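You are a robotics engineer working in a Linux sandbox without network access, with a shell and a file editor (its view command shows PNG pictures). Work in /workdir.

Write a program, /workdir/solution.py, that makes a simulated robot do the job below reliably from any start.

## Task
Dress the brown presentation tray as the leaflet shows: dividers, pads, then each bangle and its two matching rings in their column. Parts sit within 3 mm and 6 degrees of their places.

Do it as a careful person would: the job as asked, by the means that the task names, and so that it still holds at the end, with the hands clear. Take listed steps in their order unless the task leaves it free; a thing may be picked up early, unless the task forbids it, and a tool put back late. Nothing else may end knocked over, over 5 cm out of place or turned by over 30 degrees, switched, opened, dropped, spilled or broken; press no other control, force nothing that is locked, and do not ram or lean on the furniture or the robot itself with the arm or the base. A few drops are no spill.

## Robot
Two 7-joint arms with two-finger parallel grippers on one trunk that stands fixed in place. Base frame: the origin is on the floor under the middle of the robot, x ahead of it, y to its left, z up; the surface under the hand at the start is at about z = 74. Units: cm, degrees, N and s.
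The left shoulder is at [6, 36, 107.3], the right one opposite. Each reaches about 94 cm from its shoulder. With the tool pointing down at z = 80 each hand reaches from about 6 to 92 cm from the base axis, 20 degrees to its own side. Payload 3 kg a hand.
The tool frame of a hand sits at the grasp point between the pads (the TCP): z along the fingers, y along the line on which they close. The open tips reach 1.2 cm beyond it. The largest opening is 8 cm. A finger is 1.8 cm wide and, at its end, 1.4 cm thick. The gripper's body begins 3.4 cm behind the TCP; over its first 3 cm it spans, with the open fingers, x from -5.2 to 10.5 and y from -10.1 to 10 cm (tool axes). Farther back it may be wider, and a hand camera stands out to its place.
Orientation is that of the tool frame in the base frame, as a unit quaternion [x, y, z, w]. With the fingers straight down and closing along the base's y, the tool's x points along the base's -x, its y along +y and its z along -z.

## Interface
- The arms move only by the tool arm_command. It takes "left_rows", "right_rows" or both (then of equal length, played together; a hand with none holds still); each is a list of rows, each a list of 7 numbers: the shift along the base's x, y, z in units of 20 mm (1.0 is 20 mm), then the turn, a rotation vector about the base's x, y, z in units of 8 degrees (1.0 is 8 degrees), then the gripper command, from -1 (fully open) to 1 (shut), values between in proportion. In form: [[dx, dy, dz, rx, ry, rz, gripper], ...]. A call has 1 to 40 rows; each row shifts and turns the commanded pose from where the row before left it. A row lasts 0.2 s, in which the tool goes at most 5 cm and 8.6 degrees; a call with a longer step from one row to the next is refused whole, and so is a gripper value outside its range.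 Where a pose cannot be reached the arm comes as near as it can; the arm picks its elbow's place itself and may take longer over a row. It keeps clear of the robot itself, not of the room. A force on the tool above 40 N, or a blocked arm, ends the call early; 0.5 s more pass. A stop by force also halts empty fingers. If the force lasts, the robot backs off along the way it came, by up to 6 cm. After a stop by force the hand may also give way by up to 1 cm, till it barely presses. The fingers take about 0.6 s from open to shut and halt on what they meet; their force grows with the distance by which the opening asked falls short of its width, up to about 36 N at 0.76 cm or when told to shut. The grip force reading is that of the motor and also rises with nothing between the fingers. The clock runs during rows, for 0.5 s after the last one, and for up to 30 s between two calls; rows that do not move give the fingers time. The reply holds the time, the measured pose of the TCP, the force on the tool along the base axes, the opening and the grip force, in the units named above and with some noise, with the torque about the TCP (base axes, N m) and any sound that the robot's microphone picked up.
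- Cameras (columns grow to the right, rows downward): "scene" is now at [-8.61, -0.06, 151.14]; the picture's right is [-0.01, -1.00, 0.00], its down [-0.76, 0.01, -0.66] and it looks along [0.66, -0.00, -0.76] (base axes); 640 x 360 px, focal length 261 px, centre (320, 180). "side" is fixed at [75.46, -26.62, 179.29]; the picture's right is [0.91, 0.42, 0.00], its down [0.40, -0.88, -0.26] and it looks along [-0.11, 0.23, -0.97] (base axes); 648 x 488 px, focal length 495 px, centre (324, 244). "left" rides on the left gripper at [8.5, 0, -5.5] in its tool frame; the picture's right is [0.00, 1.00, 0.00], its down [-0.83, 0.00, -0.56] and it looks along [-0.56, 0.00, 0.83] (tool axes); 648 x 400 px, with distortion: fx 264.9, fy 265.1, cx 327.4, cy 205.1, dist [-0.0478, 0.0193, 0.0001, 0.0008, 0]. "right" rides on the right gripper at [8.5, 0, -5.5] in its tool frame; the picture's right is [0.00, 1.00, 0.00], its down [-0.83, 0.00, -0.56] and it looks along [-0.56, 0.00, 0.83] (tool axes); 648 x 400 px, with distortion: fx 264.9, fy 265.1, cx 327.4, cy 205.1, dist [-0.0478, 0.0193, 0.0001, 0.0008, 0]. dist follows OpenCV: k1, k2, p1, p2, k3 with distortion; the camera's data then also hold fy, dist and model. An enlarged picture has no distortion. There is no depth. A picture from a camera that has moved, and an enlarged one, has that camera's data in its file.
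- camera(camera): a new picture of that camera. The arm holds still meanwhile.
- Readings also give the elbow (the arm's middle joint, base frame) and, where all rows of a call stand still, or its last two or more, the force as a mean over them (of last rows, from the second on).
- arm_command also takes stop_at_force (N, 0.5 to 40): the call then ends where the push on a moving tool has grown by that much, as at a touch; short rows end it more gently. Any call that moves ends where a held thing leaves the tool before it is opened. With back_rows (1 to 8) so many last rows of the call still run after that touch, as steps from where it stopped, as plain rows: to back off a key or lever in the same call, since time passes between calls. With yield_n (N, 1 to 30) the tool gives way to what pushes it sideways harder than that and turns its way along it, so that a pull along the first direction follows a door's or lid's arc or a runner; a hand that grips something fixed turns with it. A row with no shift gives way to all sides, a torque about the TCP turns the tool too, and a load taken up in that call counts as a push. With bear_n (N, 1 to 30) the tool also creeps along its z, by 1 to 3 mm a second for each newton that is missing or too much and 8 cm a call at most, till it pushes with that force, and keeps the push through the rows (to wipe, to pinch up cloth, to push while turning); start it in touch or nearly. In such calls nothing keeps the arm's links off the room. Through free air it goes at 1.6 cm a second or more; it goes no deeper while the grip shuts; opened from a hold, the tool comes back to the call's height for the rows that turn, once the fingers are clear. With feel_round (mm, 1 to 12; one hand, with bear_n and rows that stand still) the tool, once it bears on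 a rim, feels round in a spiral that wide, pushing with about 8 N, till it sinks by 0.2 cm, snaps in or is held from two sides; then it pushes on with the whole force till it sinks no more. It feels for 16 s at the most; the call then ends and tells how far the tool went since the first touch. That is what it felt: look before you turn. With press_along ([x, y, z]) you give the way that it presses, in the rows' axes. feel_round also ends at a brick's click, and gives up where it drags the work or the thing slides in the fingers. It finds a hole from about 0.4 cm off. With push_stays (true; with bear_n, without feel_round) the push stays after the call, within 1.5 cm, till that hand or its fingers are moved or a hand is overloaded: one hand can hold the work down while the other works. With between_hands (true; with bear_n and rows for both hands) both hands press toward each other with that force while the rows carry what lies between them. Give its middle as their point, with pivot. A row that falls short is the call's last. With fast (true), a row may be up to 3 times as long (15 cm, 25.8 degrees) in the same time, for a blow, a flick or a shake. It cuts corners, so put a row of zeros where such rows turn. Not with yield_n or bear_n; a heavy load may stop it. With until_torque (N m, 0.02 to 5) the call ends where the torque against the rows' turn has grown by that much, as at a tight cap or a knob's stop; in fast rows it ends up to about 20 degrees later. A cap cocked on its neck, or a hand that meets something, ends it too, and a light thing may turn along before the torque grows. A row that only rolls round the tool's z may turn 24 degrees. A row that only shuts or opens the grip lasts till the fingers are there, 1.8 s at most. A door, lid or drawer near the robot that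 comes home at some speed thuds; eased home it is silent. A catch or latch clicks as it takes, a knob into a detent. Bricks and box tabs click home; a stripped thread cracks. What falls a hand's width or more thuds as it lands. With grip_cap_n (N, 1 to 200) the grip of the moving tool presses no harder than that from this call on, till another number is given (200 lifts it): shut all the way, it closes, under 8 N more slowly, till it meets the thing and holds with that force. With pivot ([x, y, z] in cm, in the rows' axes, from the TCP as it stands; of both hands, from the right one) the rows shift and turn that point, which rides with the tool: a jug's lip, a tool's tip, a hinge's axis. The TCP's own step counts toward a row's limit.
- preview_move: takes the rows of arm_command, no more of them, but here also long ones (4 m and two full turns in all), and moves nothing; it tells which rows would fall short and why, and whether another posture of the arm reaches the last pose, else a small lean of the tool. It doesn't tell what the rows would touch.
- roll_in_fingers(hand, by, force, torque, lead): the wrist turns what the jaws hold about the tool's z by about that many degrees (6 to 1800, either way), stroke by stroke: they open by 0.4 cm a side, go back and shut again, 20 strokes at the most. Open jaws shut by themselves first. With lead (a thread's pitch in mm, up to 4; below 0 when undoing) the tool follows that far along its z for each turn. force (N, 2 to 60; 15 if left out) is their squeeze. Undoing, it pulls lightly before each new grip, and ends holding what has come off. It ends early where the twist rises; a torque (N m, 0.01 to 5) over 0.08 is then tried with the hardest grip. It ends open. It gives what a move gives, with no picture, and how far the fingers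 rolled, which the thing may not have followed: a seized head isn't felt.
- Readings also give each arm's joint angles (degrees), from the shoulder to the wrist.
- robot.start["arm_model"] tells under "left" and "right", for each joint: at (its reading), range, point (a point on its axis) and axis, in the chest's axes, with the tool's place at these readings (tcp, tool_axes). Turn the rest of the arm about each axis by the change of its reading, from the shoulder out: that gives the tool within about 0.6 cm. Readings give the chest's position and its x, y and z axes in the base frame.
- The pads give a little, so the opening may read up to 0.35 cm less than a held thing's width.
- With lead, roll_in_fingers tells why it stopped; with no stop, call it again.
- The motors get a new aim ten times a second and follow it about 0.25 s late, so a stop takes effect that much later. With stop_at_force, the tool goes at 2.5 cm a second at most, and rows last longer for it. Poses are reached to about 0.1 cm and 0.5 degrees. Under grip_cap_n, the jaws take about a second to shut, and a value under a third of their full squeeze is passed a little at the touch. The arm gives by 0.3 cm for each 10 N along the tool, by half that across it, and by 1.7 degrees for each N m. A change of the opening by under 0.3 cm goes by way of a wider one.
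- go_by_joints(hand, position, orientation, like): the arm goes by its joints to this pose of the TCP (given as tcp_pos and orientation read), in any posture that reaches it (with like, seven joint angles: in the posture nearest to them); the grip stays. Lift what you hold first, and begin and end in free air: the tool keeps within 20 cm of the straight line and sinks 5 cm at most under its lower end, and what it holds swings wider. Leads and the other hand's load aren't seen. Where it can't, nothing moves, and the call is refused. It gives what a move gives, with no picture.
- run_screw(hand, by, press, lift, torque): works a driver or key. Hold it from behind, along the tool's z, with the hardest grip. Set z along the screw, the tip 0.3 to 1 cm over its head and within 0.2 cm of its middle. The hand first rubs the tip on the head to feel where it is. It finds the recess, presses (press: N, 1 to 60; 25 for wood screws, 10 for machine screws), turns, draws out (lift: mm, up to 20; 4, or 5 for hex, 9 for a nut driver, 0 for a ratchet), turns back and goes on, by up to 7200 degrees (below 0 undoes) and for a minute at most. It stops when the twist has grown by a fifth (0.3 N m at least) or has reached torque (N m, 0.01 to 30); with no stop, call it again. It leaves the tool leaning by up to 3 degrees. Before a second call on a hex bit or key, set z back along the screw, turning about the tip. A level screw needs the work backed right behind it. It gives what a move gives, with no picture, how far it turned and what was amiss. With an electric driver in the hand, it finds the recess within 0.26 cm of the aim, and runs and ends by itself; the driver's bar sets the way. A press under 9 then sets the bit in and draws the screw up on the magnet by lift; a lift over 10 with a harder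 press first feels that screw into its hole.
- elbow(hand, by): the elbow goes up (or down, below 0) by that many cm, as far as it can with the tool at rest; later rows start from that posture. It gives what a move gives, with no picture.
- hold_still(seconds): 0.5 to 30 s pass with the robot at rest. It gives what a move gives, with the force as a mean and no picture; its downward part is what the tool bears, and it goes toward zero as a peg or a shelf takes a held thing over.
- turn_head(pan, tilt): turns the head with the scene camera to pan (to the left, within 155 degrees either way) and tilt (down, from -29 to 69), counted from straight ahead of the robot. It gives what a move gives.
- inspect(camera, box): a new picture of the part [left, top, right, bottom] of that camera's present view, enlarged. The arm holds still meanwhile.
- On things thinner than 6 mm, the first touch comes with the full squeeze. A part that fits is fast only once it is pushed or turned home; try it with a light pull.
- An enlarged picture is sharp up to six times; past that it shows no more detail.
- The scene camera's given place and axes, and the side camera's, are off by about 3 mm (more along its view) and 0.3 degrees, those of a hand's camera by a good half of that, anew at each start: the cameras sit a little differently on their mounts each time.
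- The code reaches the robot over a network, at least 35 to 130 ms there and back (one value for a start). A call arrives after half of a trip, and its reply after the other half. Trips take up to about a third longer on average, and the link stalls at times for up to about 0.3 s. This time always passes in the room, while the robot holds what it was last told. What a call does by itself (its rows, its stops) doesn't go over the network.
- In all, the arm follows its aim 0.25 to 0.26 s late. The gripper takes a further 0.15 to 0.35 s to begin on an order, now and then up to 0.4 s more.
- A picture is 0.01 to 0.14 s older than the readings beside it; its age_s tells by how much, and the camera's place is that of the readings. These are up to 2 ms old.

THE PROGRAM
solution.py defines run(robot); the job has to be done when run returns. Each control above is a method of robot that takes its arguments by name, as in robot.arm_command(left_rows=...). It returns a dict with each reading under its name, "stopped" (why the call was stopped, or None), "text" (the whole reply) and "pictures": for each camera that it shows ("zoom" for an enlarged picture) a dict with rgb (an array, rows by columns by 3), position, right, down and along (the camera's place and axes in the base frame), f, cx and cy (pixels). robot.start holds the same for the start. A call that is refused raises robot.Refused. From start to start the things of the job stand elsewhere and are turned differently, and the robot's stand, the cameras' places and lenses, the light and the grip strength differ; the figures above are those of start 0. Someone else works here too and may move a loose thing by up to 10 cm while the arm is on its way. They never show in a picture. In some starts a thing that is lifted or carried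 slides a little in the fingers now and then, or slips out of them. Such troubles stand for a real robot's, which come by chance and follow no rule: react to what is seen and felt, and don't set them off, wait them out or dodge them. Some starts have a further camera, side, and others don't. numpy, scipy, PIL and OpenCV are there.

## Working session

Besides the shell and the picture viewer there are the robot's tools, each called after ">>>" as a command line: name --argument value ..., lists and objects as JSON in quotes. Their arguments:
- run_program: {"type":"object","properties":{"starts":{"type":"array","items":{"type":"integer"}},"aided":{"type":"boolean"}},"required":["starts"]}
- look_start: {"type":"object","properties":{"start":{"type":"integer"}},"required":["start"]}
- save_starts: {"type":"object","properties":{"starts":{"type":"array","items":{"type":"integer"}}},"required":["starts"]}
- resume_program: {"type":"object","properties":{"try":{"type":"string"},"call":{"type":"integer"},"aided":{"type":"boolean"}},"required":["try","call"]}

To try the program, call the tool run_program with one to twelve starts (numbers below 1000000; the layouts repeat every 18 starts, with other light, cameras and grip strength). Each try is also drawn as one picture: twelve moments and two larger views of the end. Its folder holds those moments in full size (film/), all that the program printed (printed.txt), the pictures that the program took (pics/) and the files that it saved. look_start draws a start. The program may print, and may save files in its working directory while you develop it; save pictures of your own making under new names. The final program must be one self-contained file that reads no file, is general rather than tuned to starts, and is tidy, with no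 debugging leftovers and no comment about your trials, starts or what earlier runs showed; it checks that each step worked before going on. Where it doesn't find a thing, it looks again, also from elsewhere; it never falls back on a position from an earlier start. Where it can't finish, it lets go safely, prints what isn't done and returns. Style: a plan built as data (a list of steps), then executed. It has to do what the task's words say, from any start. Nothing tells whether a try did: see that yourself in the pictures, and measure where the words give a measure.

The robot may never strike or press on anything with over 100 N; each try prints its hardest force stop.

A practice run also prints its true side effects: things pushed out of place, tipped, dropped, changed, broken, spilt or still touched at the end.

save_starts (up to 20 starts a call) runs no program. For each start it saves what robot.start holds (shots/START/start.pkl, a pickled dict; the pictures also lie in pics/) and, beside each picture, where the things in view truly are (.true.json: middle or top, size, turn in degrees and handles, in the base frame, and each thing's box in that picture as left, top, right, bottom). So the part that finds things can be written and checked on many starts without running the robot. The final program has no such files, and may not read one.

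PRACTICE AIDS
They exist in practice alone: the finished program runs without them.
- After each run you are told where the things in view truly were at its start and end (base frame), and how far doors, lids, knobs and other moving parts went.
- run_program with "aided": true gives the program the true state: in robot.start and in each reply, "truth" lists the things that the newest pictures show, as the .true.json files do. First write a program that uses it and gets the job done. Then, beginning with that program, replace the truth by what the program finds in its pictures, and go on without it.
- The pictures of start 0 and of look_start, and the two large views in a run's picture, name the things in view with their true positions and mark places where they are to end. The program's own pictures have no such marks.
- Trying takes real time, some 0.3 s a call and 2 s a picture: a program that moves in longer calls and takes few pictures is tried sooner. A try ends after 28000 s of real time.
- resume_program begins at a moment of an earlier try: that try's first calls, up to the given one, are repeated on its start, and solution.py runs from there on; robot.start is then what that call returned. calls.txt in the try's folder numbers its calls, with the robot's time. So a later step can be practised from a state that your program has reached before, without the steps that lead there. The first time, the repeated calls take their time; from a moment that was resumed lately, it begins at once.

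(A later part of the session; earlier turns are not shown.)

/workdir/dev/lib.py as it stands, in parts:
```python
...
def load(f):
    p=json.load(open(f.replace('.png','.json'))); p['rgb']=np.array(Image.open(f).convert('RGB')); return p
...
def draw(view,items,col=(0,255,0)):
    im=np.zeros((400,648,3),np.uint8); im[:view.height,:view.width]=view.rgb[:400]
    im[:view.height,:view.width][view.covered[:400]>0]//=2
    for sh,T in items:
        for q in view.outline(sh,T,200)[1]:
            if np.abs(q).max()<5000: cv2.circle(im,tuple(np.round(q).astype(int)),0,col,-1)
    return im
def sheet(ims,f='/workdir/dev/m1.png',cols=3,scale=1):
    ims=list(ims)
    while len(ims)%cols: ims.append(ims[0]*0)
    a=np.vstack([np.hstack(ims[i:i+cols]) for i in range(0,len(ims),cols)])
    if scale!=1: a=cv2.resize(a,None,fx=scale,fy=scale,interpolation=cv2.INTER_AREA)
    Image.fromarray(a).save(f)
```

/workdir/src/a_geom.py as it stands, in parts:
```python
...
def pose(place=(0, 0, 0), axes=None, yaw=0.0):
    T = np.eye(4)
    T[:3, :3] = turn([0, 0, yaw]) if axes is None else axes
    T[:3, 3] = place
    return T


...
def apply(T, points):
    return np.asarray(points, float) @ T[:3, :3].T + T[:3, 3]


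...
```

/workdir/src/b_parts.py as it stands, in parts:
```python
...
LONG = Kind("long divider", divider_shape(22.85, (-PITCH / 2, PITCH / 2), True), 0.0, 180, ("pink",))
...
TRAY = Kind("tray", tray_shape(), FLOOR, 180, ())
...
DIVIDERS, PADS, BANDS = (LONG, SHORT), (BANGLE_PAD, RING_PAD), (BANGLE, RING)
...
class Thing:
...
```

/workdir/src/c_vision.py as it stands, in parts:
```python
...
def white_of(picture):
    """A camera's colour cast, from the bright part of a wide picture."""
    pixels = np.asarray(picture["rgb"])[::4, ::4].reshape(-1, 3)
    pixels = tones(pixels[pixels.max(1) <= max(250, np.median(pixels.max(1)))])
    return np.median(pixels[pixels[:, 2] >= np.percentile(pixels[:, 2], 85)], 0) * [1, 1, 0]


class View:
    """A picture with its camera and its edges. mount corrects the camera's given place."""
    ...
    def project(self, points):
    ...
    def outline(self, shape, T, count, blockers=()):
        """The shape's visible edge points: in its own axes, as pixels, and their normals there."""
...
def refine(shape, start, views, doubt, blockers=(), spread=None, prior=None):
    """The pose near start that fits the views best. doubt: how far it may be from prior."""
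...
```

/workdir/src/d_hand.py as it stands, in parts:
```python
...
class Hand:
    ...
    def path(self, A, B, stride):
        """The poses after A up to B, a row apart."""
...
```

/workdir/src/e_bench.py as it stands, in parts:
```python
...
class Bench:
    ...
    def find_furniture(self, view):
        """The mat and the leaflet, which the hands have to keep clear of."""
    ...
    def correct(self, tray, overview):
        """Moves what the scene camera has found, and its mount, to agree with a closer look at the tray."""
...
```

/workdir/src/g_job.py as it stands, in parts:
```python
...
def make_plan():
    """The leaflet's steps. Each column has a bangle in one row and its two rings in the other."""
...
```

```bash
cd /workdir; cat $(ls -d runs/*_start0 | tail -1)/log.txt | cut -c1-330 | head -70
```

```text
[4 5s] tray [67.41  0.15 75.49] yaw -0.2 tilt 0.0 mat [65.32 -0.21 73.99] yaw 0.0 tilt 0.0 leaflet [83.44  0.28 74.27] yaw 0.1 tilt 26.2
[16 26s] calib left [67.44  0.05 75.49] yaw 0.1 tilt 0.1 [ 0.12  0.07 -0.04 -0.06 -0.09  0.02] [0.55]
[17 26s] preview right hand would fall short: row 1 (row 1: the arm would meet the other arm; short by 5.2 cm and 4.0 degrees; no clear posture reaches the last pose from here; it does with the tool turned by [15.0, 0
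[18 26s] preview right hand would fall short: row 1 (row 1: the arm would meet the other arm; short by 5.3 cm and 3.0 degrees; no clear posture reaches the last pose from here; it does with the tool turned by [15.0, -
[25 39s] calib right [67.41  0.09 75.4 ] yaw -0.0 tilt 0.0 [-0.02 -0.1  -0.    0.1  -0.03  0.01] [0.69]
[33 44s] survey 18 p short divider [ 73.6 -27.4  74.9] 0.77; c bangle pad [65.2 37.8 74.6] 0.77; y bangle [74.2 18.1 75.5] 0.76; p short divider [ 70.8 -27.5  74.8] 0.74; c bangle pad [65.5 19.  74.3] 0.70; c bangle pad [46.5 20.  73.5] 0.67; c ring pad [54.3 39.7 74.6] 0.64; g bangle [84.  27.4 74.7] 0.64; c ring pad [56.  18.9
[33 44s] STEP long divider cpu 65
[34 44s]   choose right cost 0.6/0.0 pick [ 77.04 -27.39  76.97] yaw 89.3 tilt 1.5 put [67.41  0.09 77.5 ] yaw 90.0 tilt 0.0 
[36 102s]   sight [ 76.78 -28.23  75.42] yaw 90.0 tilt 2.6 q 0.90 moved [-0.21 -0.83  0.54] est-true [-0.08 -0.77  0.16]
[38 105s]   near [ 76.78 -28.5   75.52] yaw 90.0 tilt 3.1 [0.87, 0.86] est-true [-0.08 -1.05  0.27]
[40 109s]     feel False off [ 0.04  0.03 -0.01] f [0.9 0.  0.7] m [-0.04 -0.03  0.06]
[41 110s]   took w 0.23 err [ 0.03 -0.08  0.03 -0.14  0.09 -0.03] f [1.7 0.1 0.3]
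[43 115s]   held [-0.52  0.11  0.07  1.19 -1.48  0.02] w 0.23 [0.86, 0.88, 0.89] goal [ 0.03 -0.03 -0.01] est-true [-0.08 -1.56  0.29]
[45 119s]     feel True off [-0.04 -0.02  1.7 ] f [ 0.  -0.9  1.1] m [0.16 0.01 0.04]
[46 136s] feel: head pan, tilt: [-0.4, 49.0]
[47 153s] feel: head pan, tilt: [-0.4, 49.0]
[48 169s] feel: head pan, tilt: [-0.4, 49.0]
[48 169s]   pressed False off [-0.24  0.26  1.17] [-0.2  -0.24  0.23] f [ 0.2 -0.2  7.1] m [ 0.05 -0.01 -0.24]
[50 171s]   held [-0.48  0.09 -0.28  1.22 -6.76 -0.09] w 0.23 [0.87, 0.87, 0.21] goal [0. 0. 0.] est-true [-0.07 -1.7  -0.18]
[52 175s]     feel True off [-0.05  0.09  1.28] f [ 0.7 -0.6  1.2] m [0.12 0.   0.01]
[53 192s] feel: head pan, tilt: [-0.4, 49.0]
[54 209s] feel: head pan, tilt: [-0.4, 49.0]
[55 226s] feel: head pan, tilt: [-0.4, 49.0]
[55 226s]   pressed False off [-0.17  0.09  0.83] [-0.09  0.01 -1.05] f [0.3 3.1 7.3] m [0.03 0.   0.11]
[57 227s]   held [-0.76  0.08 -0.67  1.18 -9.09  0.06] w 0.23 [0.88, 0.89, 0.17] goal [0. 0. 0.] est-true [-0.05 -2.2  -0.52]
[59 231s]     feel True off [-0.01 -0.13  0.96] f [ 0.1 -0.8  1.7] m [ 0.13  0.01 -0.03]
[60 248s] feel: head pan, tilt: [-0.4, 49.0]
[61 265s] feel: head pan, tilt: [-0.4, 49.0]
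[62 282s] feel: head pan, tilt: [-0.4, 49.0]
[62 282s]   pressed False off [ 0.04 -0.02  0.46] [ 0.38 -0.07  0.93] f [-1.8  1.1  7.5] m [-0.05  0.06 -0.13]
[63 284s] TROUBLE it doesn't go into its place
[65 287s] STEP long divider cpu 68
[66 287s]   choose right cost 0.7/0.0 pick [67.25 -0.33 82.13] yaw 90.1 tilt 2.3 put [67.41  0.09 77.5 ] yaw 90.0 tilt 0.0 
[68 289s]   sight [65.19 -4.99 79.95] yaw 90.6 tilt 6.6 q 0.59 moved [-2.06 -4.74 -0.08] est-true [-0.87 -7.43  4.59]
[69 289s]   choose right cost 0.7/0.0 pick [65.42 -5.06 82.03] yaw 90.6 tilt 6.6 put [67.41  0.09 77.5 ] yaw 90.0 tilt 0.0 
[71 304s]   sight [67.3 -4.8 79.7] yaw 89.8 tilt 4.1 q 0.51 moved [ 2.11  0.19 -0.25] est-true [ 1.01 -7.19  4.35]
[72 304s]   choose right cost 0.7/0.0 pick [67.15 -4.78 81.79] yaw 89.8 tilt 4.1 put [67.41  0.09 77.5 ] yaw 90.0 tilt 0.0 
[74 307s]   sight [65.27 -0.31 78.84] yaw 90.6 tilt 4.4 q 0.51 moved [-2.03  4.49 -0.86] est-true [-0.84 -2.69  3.49]
[75 307s]   choose right cost 0.7/0.0 pick [65.43 -0.28 80.93] yaw 90.6 tilt 4.4 put [67.41  0.09 77.5 ] yaw 90.0 tilt 0.0 
[77 322s]   sight [67.06  0.45 79.13] yaw 89.7 tilt 4.6 q 0.48 moved [1.79 0.77 0.28] est-true [ 0.76 -1.92  3.77]
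[79 336s]   near [67.14  0.52 79.27] yaw 89.9 tilt 4.4 [0.22, 0.44] est-true [ 0.85 -1.88  3.92]
[81 341s]     feel False off [ 0.06  0.03 -0.05] f [ 0.   0.1 -0.4] m [0.01 0.03 0.  ]
[82 342s] TROUBLE the fingers closed to 0.02 cm
[84 345s] STEP long divider cpu 111
[85 345s]   choose right cost 3.7/0.0 pick [66.98  0.52 81.37] yaw 89.9 tilt 4.4 put [67.41  0.09 77.5 ] yaw 90.0 tilt 0.0 
[87 348s]   sight [67.16  2.48 78.94] yaw 89.9 tilt 2.9 q 0.54 moved [ 0.02  1.97 -0.34] est-true [0.9  0.09 3.59]
[89 350s]   near [67.43  2.6  79.8 ] yaw 90.0 tilt 3.5 [0.46, 0.48] est-true [1.16 0.16 4.45]
[91 355s]     feel False off [ 0.    0.1  -0.06] f [ 0.8 -0.1 -0.8] m [ 0.01  0.02 -0.06]
[92 356s] TROUBLE the fingers closed to 0.0 cm
[94 359s] STEP long divider cpu 114
[95 359s]   choose right cost 6.7/0.0 pick [67.32  2.53 81.89] yaw 90.0 tilt 3.5 put [67.41  0.09 77.5 ] yaw 90.0 tilt 0.0 
[97 363s]   sight [65.1  -4.99 79.38] yaw 90.7 tilt 5.6 q 0.59 moved [-2.33 -7.59 -0.42] est-true [-0.98 -7.36  4.02]
[98 363s]   choose right cost 0.7/0.0 pick [65.3  -4.93 81.47] yaw 90.7 tilt 5.6 put [67.41  0.09 77.5 ] yaw 90.0 tilt 0.0 
[100 375s]   sight [67.36 -3.46 79.03] yaw 89.7 tilt 4.2 q 0.50 moved [ 2.26  1.53 -0.35] est-true [ 1.08 -5.83  3.67]
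[101 375s]   choose right cost 0.7/0.0 pick [67.22 -3.42 81.12] yaw 89.7 tilt 4.2 put [67.41  0.09 77.5 ] yaw 90.0 tilt 0.0 
[103 378s]   sight [67.22 -2.99 78.65] yaw 89.9 tilt 2.1 q 0.58 moved [-0.14  0.47 -0.37] est-true [ 0.98 -5.37  3.3 ]
[105 380s]   near [67.51 -2.84 78.81] yaw 90.0 tilt 3.2 [0.5, 0.51] est-true [ 1.26 -5.29  3.46]
[107 385s]     feel False off [ 0.01 -0.02  0.1 ] f [ 0.5  0.1 -0.1] m [0.02 0.01 0.01]
[108 386s] TROUBLE the fingers closed to 0.0 cm
[108 386s] Traceback (most recent call last):
  File "solution.py", line 1325, in _attempt
    try: return _att(self, step)
                ~~~~^^^^^^^^^^^^
  File "solution.py", line 1234, in attempt
    self.take(thing, move)
    ~~~~~~~~~^^^^^^^^^^^^^
  File "solution.py", line 1305, in g
    r = f(self, *a, **k); after(self, r, *a, **k); return r
  File "solution.py", line 1158, in take
    raise Trouble(f"the fingers closed to {hand.width} cm")
```

```bash
cd /workdir/dev && ls ../runs/009_start0/pics/*.png | head -40 | xargs -n1 basename | tr '\n' ' '; cat >> lib.py <<'EOF'
def view_of(f,mount=None):
    d=os.path.dirname(f); cam=os.path.basename(f)[:-4].split('_')[1]; cam='scene' if cam=='zoom' else cam
    return View(load(f),np.zeros(6) if mount is None else np.array(mount),white_of(load(f'{d}/000_{cam}.png')))
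def crop(view,items,centre,half=60,z=4):
    c=np.round(view.project(np.array(centre,float))).astype(int); x0=int(np.clip(c[0]-half,0,view.width-2*half)); y0=int(np.clip(c[1]-half,0,view.height-2*half))
    im=cv2.resize(view.rgb[y0:y0+2*half,x0:x0+2*half],None,fx=z,fy=z,interpolation=cv2.INTER_CUBIC)
    for sh,T in items:
        for q in view.outline(sh,T,400)[1]:
            if np.abs(q).max()<5000: cv2.circle(im,tuple(np.round((q-[x0,y0]+.5)*z-.5).astype(int)),1,(0,255,0),-1)
    return im
EOF
cat > t9.py <<'EOF'
from lib import *
fs=sorted(glob.glob('/workdir/runs/009_start0/pics/*_right.png'))[3:5]; print(fs)
ims=[]
for f in fs:
    v=view_of(f,[-0.02,-0.1,0,0.1,-0.03,0.01])
    T=refine(LONG.shape,pose([76.83,-27.43,75.25],yaw=90),[v],(.001,.1,.001,.001,.001,.3)).pose
    for y in (-3.75,3.75): ims.append(crop(v,[(LONG.shape,T)],apply(T,[y,0,2.5]),40,5))
    for y in (-6,-2,0,2):
        a,b=v.project(apply(T,[[y,-.15,2.5],[y,.15,2.5]])); m=(a+b)/2; r=int(round(m[1])); 
        if 0<r<400: print(y,'model',sorted([a[0].round(1),b[0].round(1)]),v.rgb[r,int(m[0])-8:int(m[0])+9,0],'x0',int(m[0])-8)
sheet(ims,cols=4)
EOF
python t9.py
```

```text
000_left.png 000_right.png 000_scene.png 000_side.png 004_scene.png 005_zoom.png 009_left.png 013_left.png 016_left.png 020_left.png 027_right.png 031_right.png 034_scene.png 035_zoom.png 036_zoom.png 038_zoom.png 040_zoom.png 042_zoom.png 044_zoom.png 049_right.png 052_right.png 058_right.png 069_right.png 079_right.png 093_right.png 097_right.png 100_right.png 104_right.png 106_right.png 115_right.png 117_right.png 126_right.png 129_right.png 133_right.png 135_right.png ['/workdir/runs/009_start0/pics/049_right.png', '/workdir/runs/009_start0/pics/052_right.png']
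-6 model [np.float64(322.2), np.float64(328.2)] [ 82  89  89  88  85 131 184 193 188 188 192 148 107 111 111 110 107] x0 317
-2 model [np.float64(323.6), np.float64(328.8)] [ 74  74  74  76  76 106 181 190 187 188 190 105  80  81  81  79  80] x0 318
0 model [np.float64(324.2), np.float64(329.0)] [ 79  77  77  77  77  80 121 185 186 188 187 125  83  81  79  81  81] x0 318
2 model [np.float64(324.7), np.float64(329.2)] [ 73  73  72  72  73  72  81 156 165 164 165 133  76  72  72  71  72] x0 318
-6 model [np.float64(320.4), np.float64(328.8)] [ 85  85  83  72  93 158 178 181 182 181 180 183 183 108  96  99 100] x0 316
-2 model [np.float64(321.8), np.float64(328.5)] [ 75  74  77  76  96 143 169 169 169 169 168 159  93  76  77  76  77] x0 317
0 model [np.float64(322.3), np.float64(328.4)] [ 74  75  74  74  75 112 146 152 148 148 148 133  82  72  74  72  73] x0 317
2 model [np.float64(322.7), np.float64(328.3)] [ 70  71  71  71  72  91 134 149 145 145 148 126  79  69  72  70  70] x0 317
```

View /workdir/dev/m1.png

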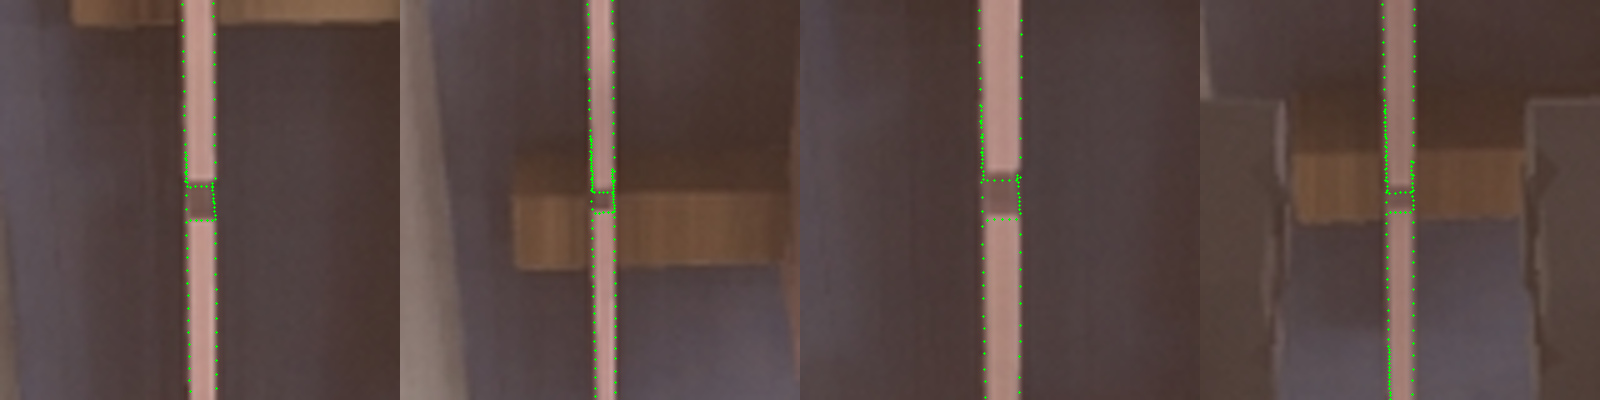

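```bash
cd /workdir/dev && cat > t10.py <<'EOF'
from lib import *
import cProfile,pstats
d='/workdir/runs/009_start0/pics/'
class R:
    start={'pictures':{'scene':load(d+'000_scene.png')}}
    q=['034_scene','035_zoom','036_zoom','038_zoom','040_zoom','042_zoom','044_zoom']
    def camera(s,camera): return {'pictures':{'scene':load(d+s.q.pop(0)+'.png')}}
    def inspect(s,camera,box): return {'pictures':{'zoom':load(d+s.q.pop(0)+'.png')}}
b=Bench(R(),make_plan()); ov=view_of(d+'004_scene.png')
b.tray=Thing(TRAY,pose([67.41,.15,75.49])); b.find_furniture(ov); b.correct(pose([67.44,.05,75.49]),ov)
pr=cProfile.Profile(); pr.runcall(b.survey,DIVIDERS+PADS+BANDS)
pstats.Stats(pr).sort_stats('cumtime').print_stats(16)
print(len(b.loose),[(t.kind.name[:6],round(t.quality,2)) for t in b.loose])
sheet([draw(view_of(d+z+'_zoom.png',b.mount),[(t.kind.shape,t.pose) for t in b.loose])[:360] for z in ('035','036','038','040','042','044')],scale=.8)
EOF
OMP_NUM_THREADS=1 python t10.py | cut -c1-150 | grep -v '^$'
```

```text
         2568468 function calls (2568458 primitive calls) in 50.511 seconds
   Ordered by: cumulative time
   List reduced from 376 to 16 due to restriction <16>
   ncalls  tottime  percall  cumtime  percall filename:lineno(function)
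        1    0.007    0.007   50.513   50.513 /workdir/src/e_bench.py:95(survey)
       36    0.037    0.001   49.671    1.380 /workdir/src/c_vision.py:262(spot)
       36    8.961    0.249   34.661    0.963 /workdir/src/c_vision.py:124(search)
    10719   14.042    0.001   14.061    0.001 /workdir/src/c_vision.py:41(project)
      195    0.023    0.000   13.893    0.071 /workdir/src/c_vision.py:196(refine)
     2507    0.284    0.000   10.924    0.004 /workdir/src/c_vision.py:112(outline)
      585    3.427    0.006    7.598    0.013 /workdir/src/c_vision.py:178(settle)
     2507    1.280    0.001    6.488    0.003 /workdir/src/a_geom.py:188(outline)
     7863    2.722    0.000    6.403    0.001 /workdir/src/a_geom.py:174(hides)
   147430    5.947    0.000    5.947    0.000 {method 'reduce' of 'numpy.ufunc' objects}
     1170    0.008    0.000    5.919    0.005 /workdir/src/c_vision.py:202(<genexpr>)
      585    0.131    0.000    5.912    0.010 /workdir/src/c_vision.py:161(gather)
     5356    0.039    0.000    4.028    0.001 /workdir/src/b_parts.py:90(hides)
    56028    0.090    0.000    3.722    0.000 {method 'max' of 'numpy.ndarray' objects}
      585    0.433    0.001    2.159    0.004 /workdir/src/c_vision.py:97(edges_near)
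18 [('short ', 0.77), ('bangle', 0.77), ('bangle', 0.76), ('short ', 0.74), ('bangle', 0.72), ('bangle', 0.68), ('ring p', 0.66), ('bangle', 0.64), ('
```

View /workdir/dev/m1.png

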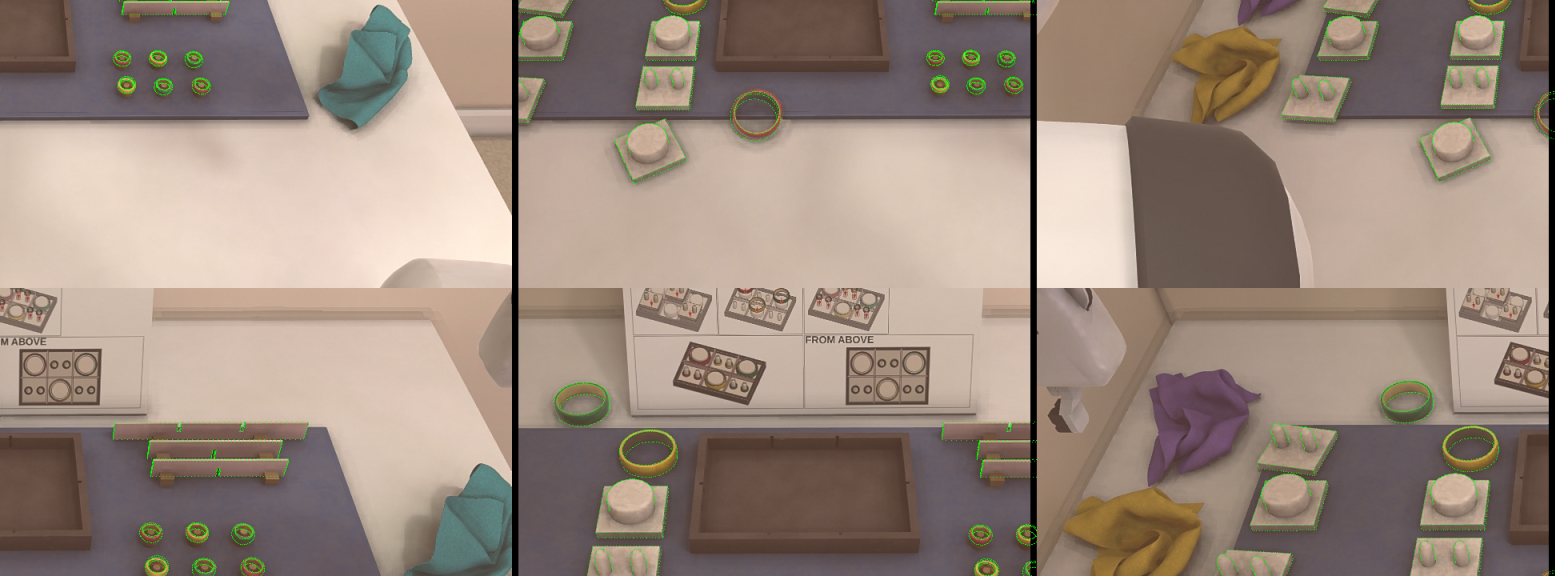

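```bash
cd /workdir; wc -l src/*.py dev/*.py; cat src/a_geom.py src/b_parts.py
```

```text
  203 src/a_geom.py
  102 src/b_parts.py
  294 src/c_vision.py
  147 src/d_hand.py
  138 src/e_bench.py
  112 src/f_planner.py
  272 src/g_job.py
   25 dev/base.py
    6 dev/ed.py
   18 dev/geo2.py
   36 dev/geo3.py
   25 dev/geo4.py
   11 dev/geo_tray.py
   70 dev/hook.py
   36 dev/lib.py
   11 dev/lsthings.py
    9 dev/mont.py
   23 dev/t1.py
   14 dev/t10.py
   34 dev/t2.py
   27 dev/t3.py
   14 dev/t4.py
   31 dev/t5.py
   39 dev/t6.py
   23 dev/t7.py
   18 dev/t8.py
   11 dev/t9.py
   67 dev/v0.py
 1816 total
import itertools
from collections import namedtuple
from dataclasses import dataclass

import cv2
import numpy as np
from scipy.spatial.transform import Rotation


# ------------------------------------------------------------------ poses (4 x 4; cm and degrees)

def turn(vector):
    return Rotation.from_rotvec(vector, degrees=True).as_matrix()


def turn_vector(matrix):
    return Rotation.from_matrix(matrix).as_rotvec(degrees=True)


def pose(place=(0, 0, 0), axes=None, yaw=0.0):
    T = np.eye(4)
    T[:3, :3] = turn([0, 0, yaw]) if axes is None else axes
    T[:3, 3] = place
    return T


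def inverse(T):
    return pose(-T[:3, :3].T @ T[:3, 3], T[:3, :3].T)


def apply(T, points):
    return np.asarray(points, float) @ T[:3, :3].T + T[:3, 3]


def nudged(T, step):
    """T moved by a shift and a turn vector, both in its own axes."""
    return T @ pose(step[:3], turn(step[3:]))


def shifted(T, shift):
    return pose(shift) @ T


def difference(A, B):
    """The step for which nudged(A, step) is B."""
    D = inverse(A) @ B
    return np.r_[D[:3, 3], turn_vector(D[:3, :3])]


def yaw_of(T):
    return float(np.degrees(np.arctan2(T[1, 0] - T[0, 1], T[0, 0] + T[1, 1])))


def tilt_of(T):
    return float(np.degrees(np.arccos(np.clip(abs(T[2, 2]), 0, 1))))


def wrapped(angle, period=360.0):
    return (angle + period / 2) % period - period / 2


def unit(v):
    return v / (np.linalg.norm(v, axis=-1, keepdims=True) + 1e-12)


def span(low, high, step):
    return np.linspace(low, high, int(np.ceil((high - low) / step - 1e-9)) + 1)


def grid(*axes):
    return np.stack(np.meshgrid(*axes, indexing="ij"), -1).reshape(-1, len(axes))


# ------------------------------------------------------------------ shapes

class Box:
    def __init__(self, x, y, z):
        self.low, self.high = np.sort(np.array([x, y, z], float), axis=1).T

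    def holds(self, points, margin=0.0):
        return ((points > self.low - margin) & (points < self.high + margin)).all(-1)

    def edges(self, spacing):
        """Rows of: point, direction, the normals on either side, sharpness, length."""
        rows, axes = [], np.eye(3)
        middle, half = (self.low + self.high) / 2, (self.high - self.low) / 2
        for k, a, b in itertools.product(range(3), (-1, 1), (-1, 1)):
            n1, n2 = a * axes[(k + 1) % 3], b * axes[(k + 2) % 3]
            count = max(1, round(2 * half[k] / spacing))
            for t in (np.arange(count) + 0.5) / count * 2 - 1:
                rows.append(np.r_[middle + (n1 + n2 + t * axes[k]) * half, axes[k], n1, n2, 1, 2 * half[k] / count])
        return np.array(rows)

    def skin(self, spacing):
        points = grid(*[span(a, b, spacing) for a, b in zip(self.low, self.high)])
        return points[~self.holds(points, -1e-6)]


class Lathe:
    """A body of revolution about z. Its profile of (radius, z) runs counter-clockwise."""

    def __init__(self, profile, y=0.0, smooth=()):
        self.profile, self.axis, self.smooth = np.array(profile, float), np.array([0, y, 0.0]), smooth
        radius, z = self.profile[:, 0].max(), self.profile[:, 1]
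        self.low, self.high = self.axis + [-radius, -radius, z.min()], self.axis + [radius, radius, z.max()]
        self.sides = np.roll(self.profile, -1, 0) - self.profile
        self.normals = unit(self.sides[:, ::-1] * [1, -1])

    def holds(self, points, margin=0.0):
        r, z = np.hypot(points[..., 0], points[..., 1] - self.axis[1]), points[..., 2]
        inside = np.ones(r.shape, bool)
        for start, side, normal in zip(self.profile, self.sides, self.normals):
            if start[0] > 0 or side[0] > 0:
                inside &= (r - start[0]) * normal[0] + (z - start[1]) * normal[1] < margin
        return inside

    @staticmethod
    def spun(pair, angles):
        return np.stack([pair[0] * np.cos(angles), pair[0] * np.sin(angles), np.full(len(angles), pair[1])], 1)

    def edges(self, spacing):
        count = 8 * max(5, round(self.high[0] * np.pi / 4 / spacing))
        angles, half, ones = np.arange(count) * 2 * np.pi / count, np.pi / count, np.ones((count, 1))
        rows = []
        for k, (corner, side, normal) in enumerate(zip(self.profile, self.sides, self.normals)):
            if corner[0] > 0:
                rows.append(np.hstack([self.axis + self.spun(corner, angles), self.spun((1, 0), angles + np.pi / 2),
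                                       self.spun(self.normals[k - 1], angles), self.spun(normal, angles),
                                       ones * (k not in self.smooth), ones * 2 * half * corner[0]]))
            if corner[0] > 0 and normal[0] > 0.1:
                pieces = max(1, round(np.linalg.norm(side) / spacing))
                for t in (np.arange(pieces) + 0.5) / pieces:
                    rows.append(np.hstack([self.axis + self.spun(corner + t * side, angles), self.spun(unit(side), angles),
                                           self.spun(normal, angles - half), self.spun(normal, angles + half),
                                           ones * 0, ones * np.linalg.norm(side) / pieces]))
        return np.vstack(rows)

    def skin(self, spacing):
        rows = []
        for corner, side in zip(self.profile, self.sides):
            for t in span(0, 1, spacing / np.linalg.norm(side))[:-1]:
                pair = corner + t * side
                rows.append(self.axis + self.spun(pair, span(0, 2 * np.pi, spacing / max(pair[0], spacing))[:-1]))
        return np.vstack(rows)


class Shape:
    """A union of solids, with the edges that a camera can see of it.

    stress gives each edge point its weight, so that telling features count for more.
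    """

    def __init__(self, solids, spacing=0.15, stress=None, rounding=0.0):
        self.solids, self.rounding = solids, rounding
        self.low = np.min([s.low for s in solids], 0)
        self.high = np.max([s.high for s in solids], 0)
        self.corners = grid(*zip(self.low, self.high))
        self.skin = np.vstack([s.skin(max(0.3, 2 * spacing)) for s in solids])
        rows = np.vstack([s.edges(spacing) for s in solids])
        point, n1, n2 = rows[:, 0:3], rows[:, 6:9], rows[:, 9:12]
        free = np.ones(len(rows), bool)
        for a, b in ((n1, n2), (n2, n1)):
            free &= ~self.holds(point + 0.02 * a - 0.01 * b) & ~self.holds(point + 0.02 * a + 0.01 * b)
        if stress:
            rows[:, 13] *= stress(point)
        self.rows = rows[free & (rows[:, 13] > 0)]

    def holds(self, points, margin=0.0):
        inside = np.zeros(points.shape[:-1], bool)
        for solid in self.solids:
            inside |= solid.holds(points, margin)
        return inside

    def hides(self, points, eye, margin):
        """Whether the shape, grown by margin, lies between each point and the eye."""
        hidden = np.zeros(len(points), bool)
        ray = eye - points + 1e-9
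        for solid in self.solids:
            a, b = (solid.low - margin - points) / ray, (solid.high + margin - points) / ray
            enter, leave = np.maximum(np.minimum(a, b).max(1), 0), np.minimum(np.maximum(a, b).min(1), 1)
            hit = np.flatnonzero((enter < leave) & ~hidden)
            if len(hit) and isinstance(solid, Lathe):
                t = np.linspace(enter[hit], leave[hit], 32).T
                hit = hit[solid.holds(points[hit, None] + t[..., None] * ray[hit, None], margin).any(1)]
            hidden[hit] = True
        return hidden

    def outline(self, eye, count):
        """About count points, evenly spread on the edges seen from the eye, and their directions."""
        point, along, n1, n2, sharp, length = np.split(self.rows, [3, 6, 9, 12, 13], 1)
        sight = unit(eye - point)
        f1, f2 = (sight * n1).sum(1), (sight * n2).sum(1)
        seen = ((f1 > 0) != (f2 > 0)) | ((sharp[:, 0] > 0) & (np.minimum(f1, f2) > 0.03))
        seen = np.flatnonzero(seen)
        seen = seen[~self.hides(point[seen], eye, -0.025)]
        run = np.cumsum(length[seen, 0] * np.linalg.norm(np.cross(along[seen], sight[seen]), axis=1))
        seen = seen[np.unique(np.searchsorted(run, (np.arange(count) + 0.5) / count * run[-1]))]
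        point, along, n1, n2 = point[seen], along[seen], n1[seen], n2[seen]
        across = unit(np.cross(along, sight[seen]))
        across *= np.sign((across * (n1 + n2)).sum(1, keepdims=True))
        across = np.where((np.minimum(f1, f2)[seen] > 0)[:, None], unit(n1 + n2), across)
        return point + self.rounding * sharp[seen] * (across - n1 - n2), along


# ------------------------------------------------------------------ the things of the job
# Each has its origin in the middle of its underside, except for the round ones (their middle)
# and the tray (the middle of its floor).

TABLE_Z, MAT_THICKNESS = 74.0, 1.0
PITCH, RIM, FLOOR = 7.5, 1.8, 0.5
DIVIDER_HEIGHT, PAD_HEIGHT, PEG_OFFSET = 2.5, 1.0, 1.8


def tray_shape():
    inner_x, inner_y, wall, groove, slot = 7.35, 11.1, 0.9, 0.4, 0.18
    z = (-FLOOR, RIM)
    solids = [Box((-inner_x, inner_x), (-inner_y, inner_y), (-FLOOR, 0))]
    for s in (-1, 1):
        solids.append(Box((s * (inner_x + groove), s * (inner_x + wall)), (-inner_y - wall, inner_y + wall), z))
        solids.append(Box((-inner_x - groove, inner_x + groove), (s * (inner_y + groove), s * (inner_y + wall)), z))
        for y in ((-inner_y, -PITCH / 2 - slot), (-PITCH / 2 + slot, PITCH / 2 - slot), (PITCH / 2 + slot, inner_y)):
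            solids.append(Box((s * inner_x, s * (inner_x + groove)), y, z))
        for x in ((-inner_x - groove, -slot), (slot, inner_x + groove)):
            solids.append(Box(x, (s * inner_y, s * (inner_y + groove)), z))
    return Shape(solids, stress=lambda p: p[:, 2] > RIM - 0.01)


def divider_shape(length, notches, notch_on_top):
    """It lies along its x."""
    lower, upper = (0, DIVIDER_HEIGHT / 2), (DIVIDER_HEIGHT / 2, DIVIDER_HEIGHT)
    whole, cut = (lower, upper) if notch_on_top else (upper, lower)
    ends = [-length / 2] + [x + s * 0.19 for x in notches for s in (-1, 1)] + [length / 2]
    solids = [Box((-length / 2, length / 2), (-0.15, 0.15), whole)]
    solids += [Box(x, (-0.15, 0.15), cut) for x in zip(ends[::2], ends[1::2])]
    return Shape(solids, spacing=0.06, stress=lambda p: np.where(np.abs(p[:, :1] - ends).min(1) < 0.01, 4, 1))


def pad_shape(posts):
    base = Box((-3.55, 3.55), (-3.55, 3.55), (0.08, PAD_HEIGHT))
    return Shape([base] + posts, stress=lambda p: np.where(p[:, 2] > PAD_HEIGHT + 0.01, 2, 1), rounding=0.08)


def post(radius, shoulder, top_radius, top, y=0.0):
    return Lathe([(0, 0.5), (radius, 0.5), (radius, shoulder), (top_radius, top), (0, top)], y, smooth=(2, 3))


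def band_shape(inner, edge, outer, half):
    belly = outer - (outer - edge) / 4
    profile = [(inner, -half), (edge, -half), (belly, -half / 2), (outer, 0), (belly, half / 2), (edge, half), (inner, half)]
    return Shape([Lathe(profile, smooth=(1, 2, 3, 4, 5))])


# rest: height of the origin over what it lies on; period: the turn after which it looks the same
Kind = namedtuple("Kind", "name shape rest period colours")
RESINS = ("red", "yellow", "green")
LONG = Kind("long divider", divider_shape(22.85, (-PITCH / 2, PITCH / 2), True), 0.0, 180, ("pink",))
SHORT = Kind("short divider", divider_shape(15.35, (0,), False), 0.0, 180, ("pink",))
BANGLE_PAD = Kind("bangle pad", pad_shape([post(2.5, 2.95, 2.33, 3.2)]), 0.0, 90, ("cream",))
RING_PAD = Kind("ring pad", pad_shape([post(0.75, 3.2, 0.41, 4.0, s * PEG_OFFSET) for s in (-1, 1)]), 0.0, 180, ("cream",))
BANGLE = Kind("bangle", band_shape(2.9, 3.19, 3.3, 0.8), 0.8, 0, RESINS)
RING = Kind("ring", band_shape(0.92, 1.09, 1.21, 0.4), 0.4, 0, RESINS)
TRAY = Kind("tray", tray_shape(), FLOOR, 180, ())
LEAFLET = Kind("leaflet", Shape([Box((0, 0.05), (-21, 21), (0, 29.7))], spacing=0.4), 0.0, 360, ())
MAT = Kind("mat", Shape([Box((-13.9, 13.9), (-42, 42), (0, MAT_THICKNESS))], spacing=0.3), 0.0, 180, ())
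DIVIDERS, PADS, BANDS = (LONG, SHORT), (BANGLE_PAD, RING_PAD), (BANGLE, RING)

# Ranges of log(red / green) and log(green / blue) against white, and the share of a thing that has to show them.
TINTS = {"red": ((0.3, 2.0), (-0.3, 0.17), 0.17),
         "yellow": ((0.02, 0.3), (0.33, 2.0), 0.34),
         "green": ((-2.0, -0.06), (-0.03, 0.6), 0.17),
         "pink": ((0.07, 0.27), (-0.12, 0.12), 0.45),
         "cream": ((-0.15, 0.15), (-0.13, 0.17), 0.6)}


@dataclass(eq=False)
class Thing:
    kind: Kind
    pose: np.ndarray
    colour: str = ""
    quality: float = 1.0

    @property
    def place(self):
        return self.pose[:3, 3]

    @property
    def points(self):
        return apply(self.pose, self.kind.shape.skin)

    def holds(self, points, margin=0.0):
        return self.kind.shape.holds(apply(inverse(self.pose), points), margin)

    def hides(self, points, eye, margin=0.08):
        back = inverse(self.pose)
        return self.kind.shape.hides(apply(back, points), apply(back, eye), margin)


def copies(kind, T, step=15):
    """The poses that look the same as T."""
    return [T @ pose(yaw=angle) for angle in np.arange(0, 360, kind.period or step)]


def nearest_copy(kind, T, like):
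    angle = yaw_of(inverse(T) @ like)
    return T @ pose(yaw=angle - wrapped(angle, kind.period) if kind.period else angle)
```

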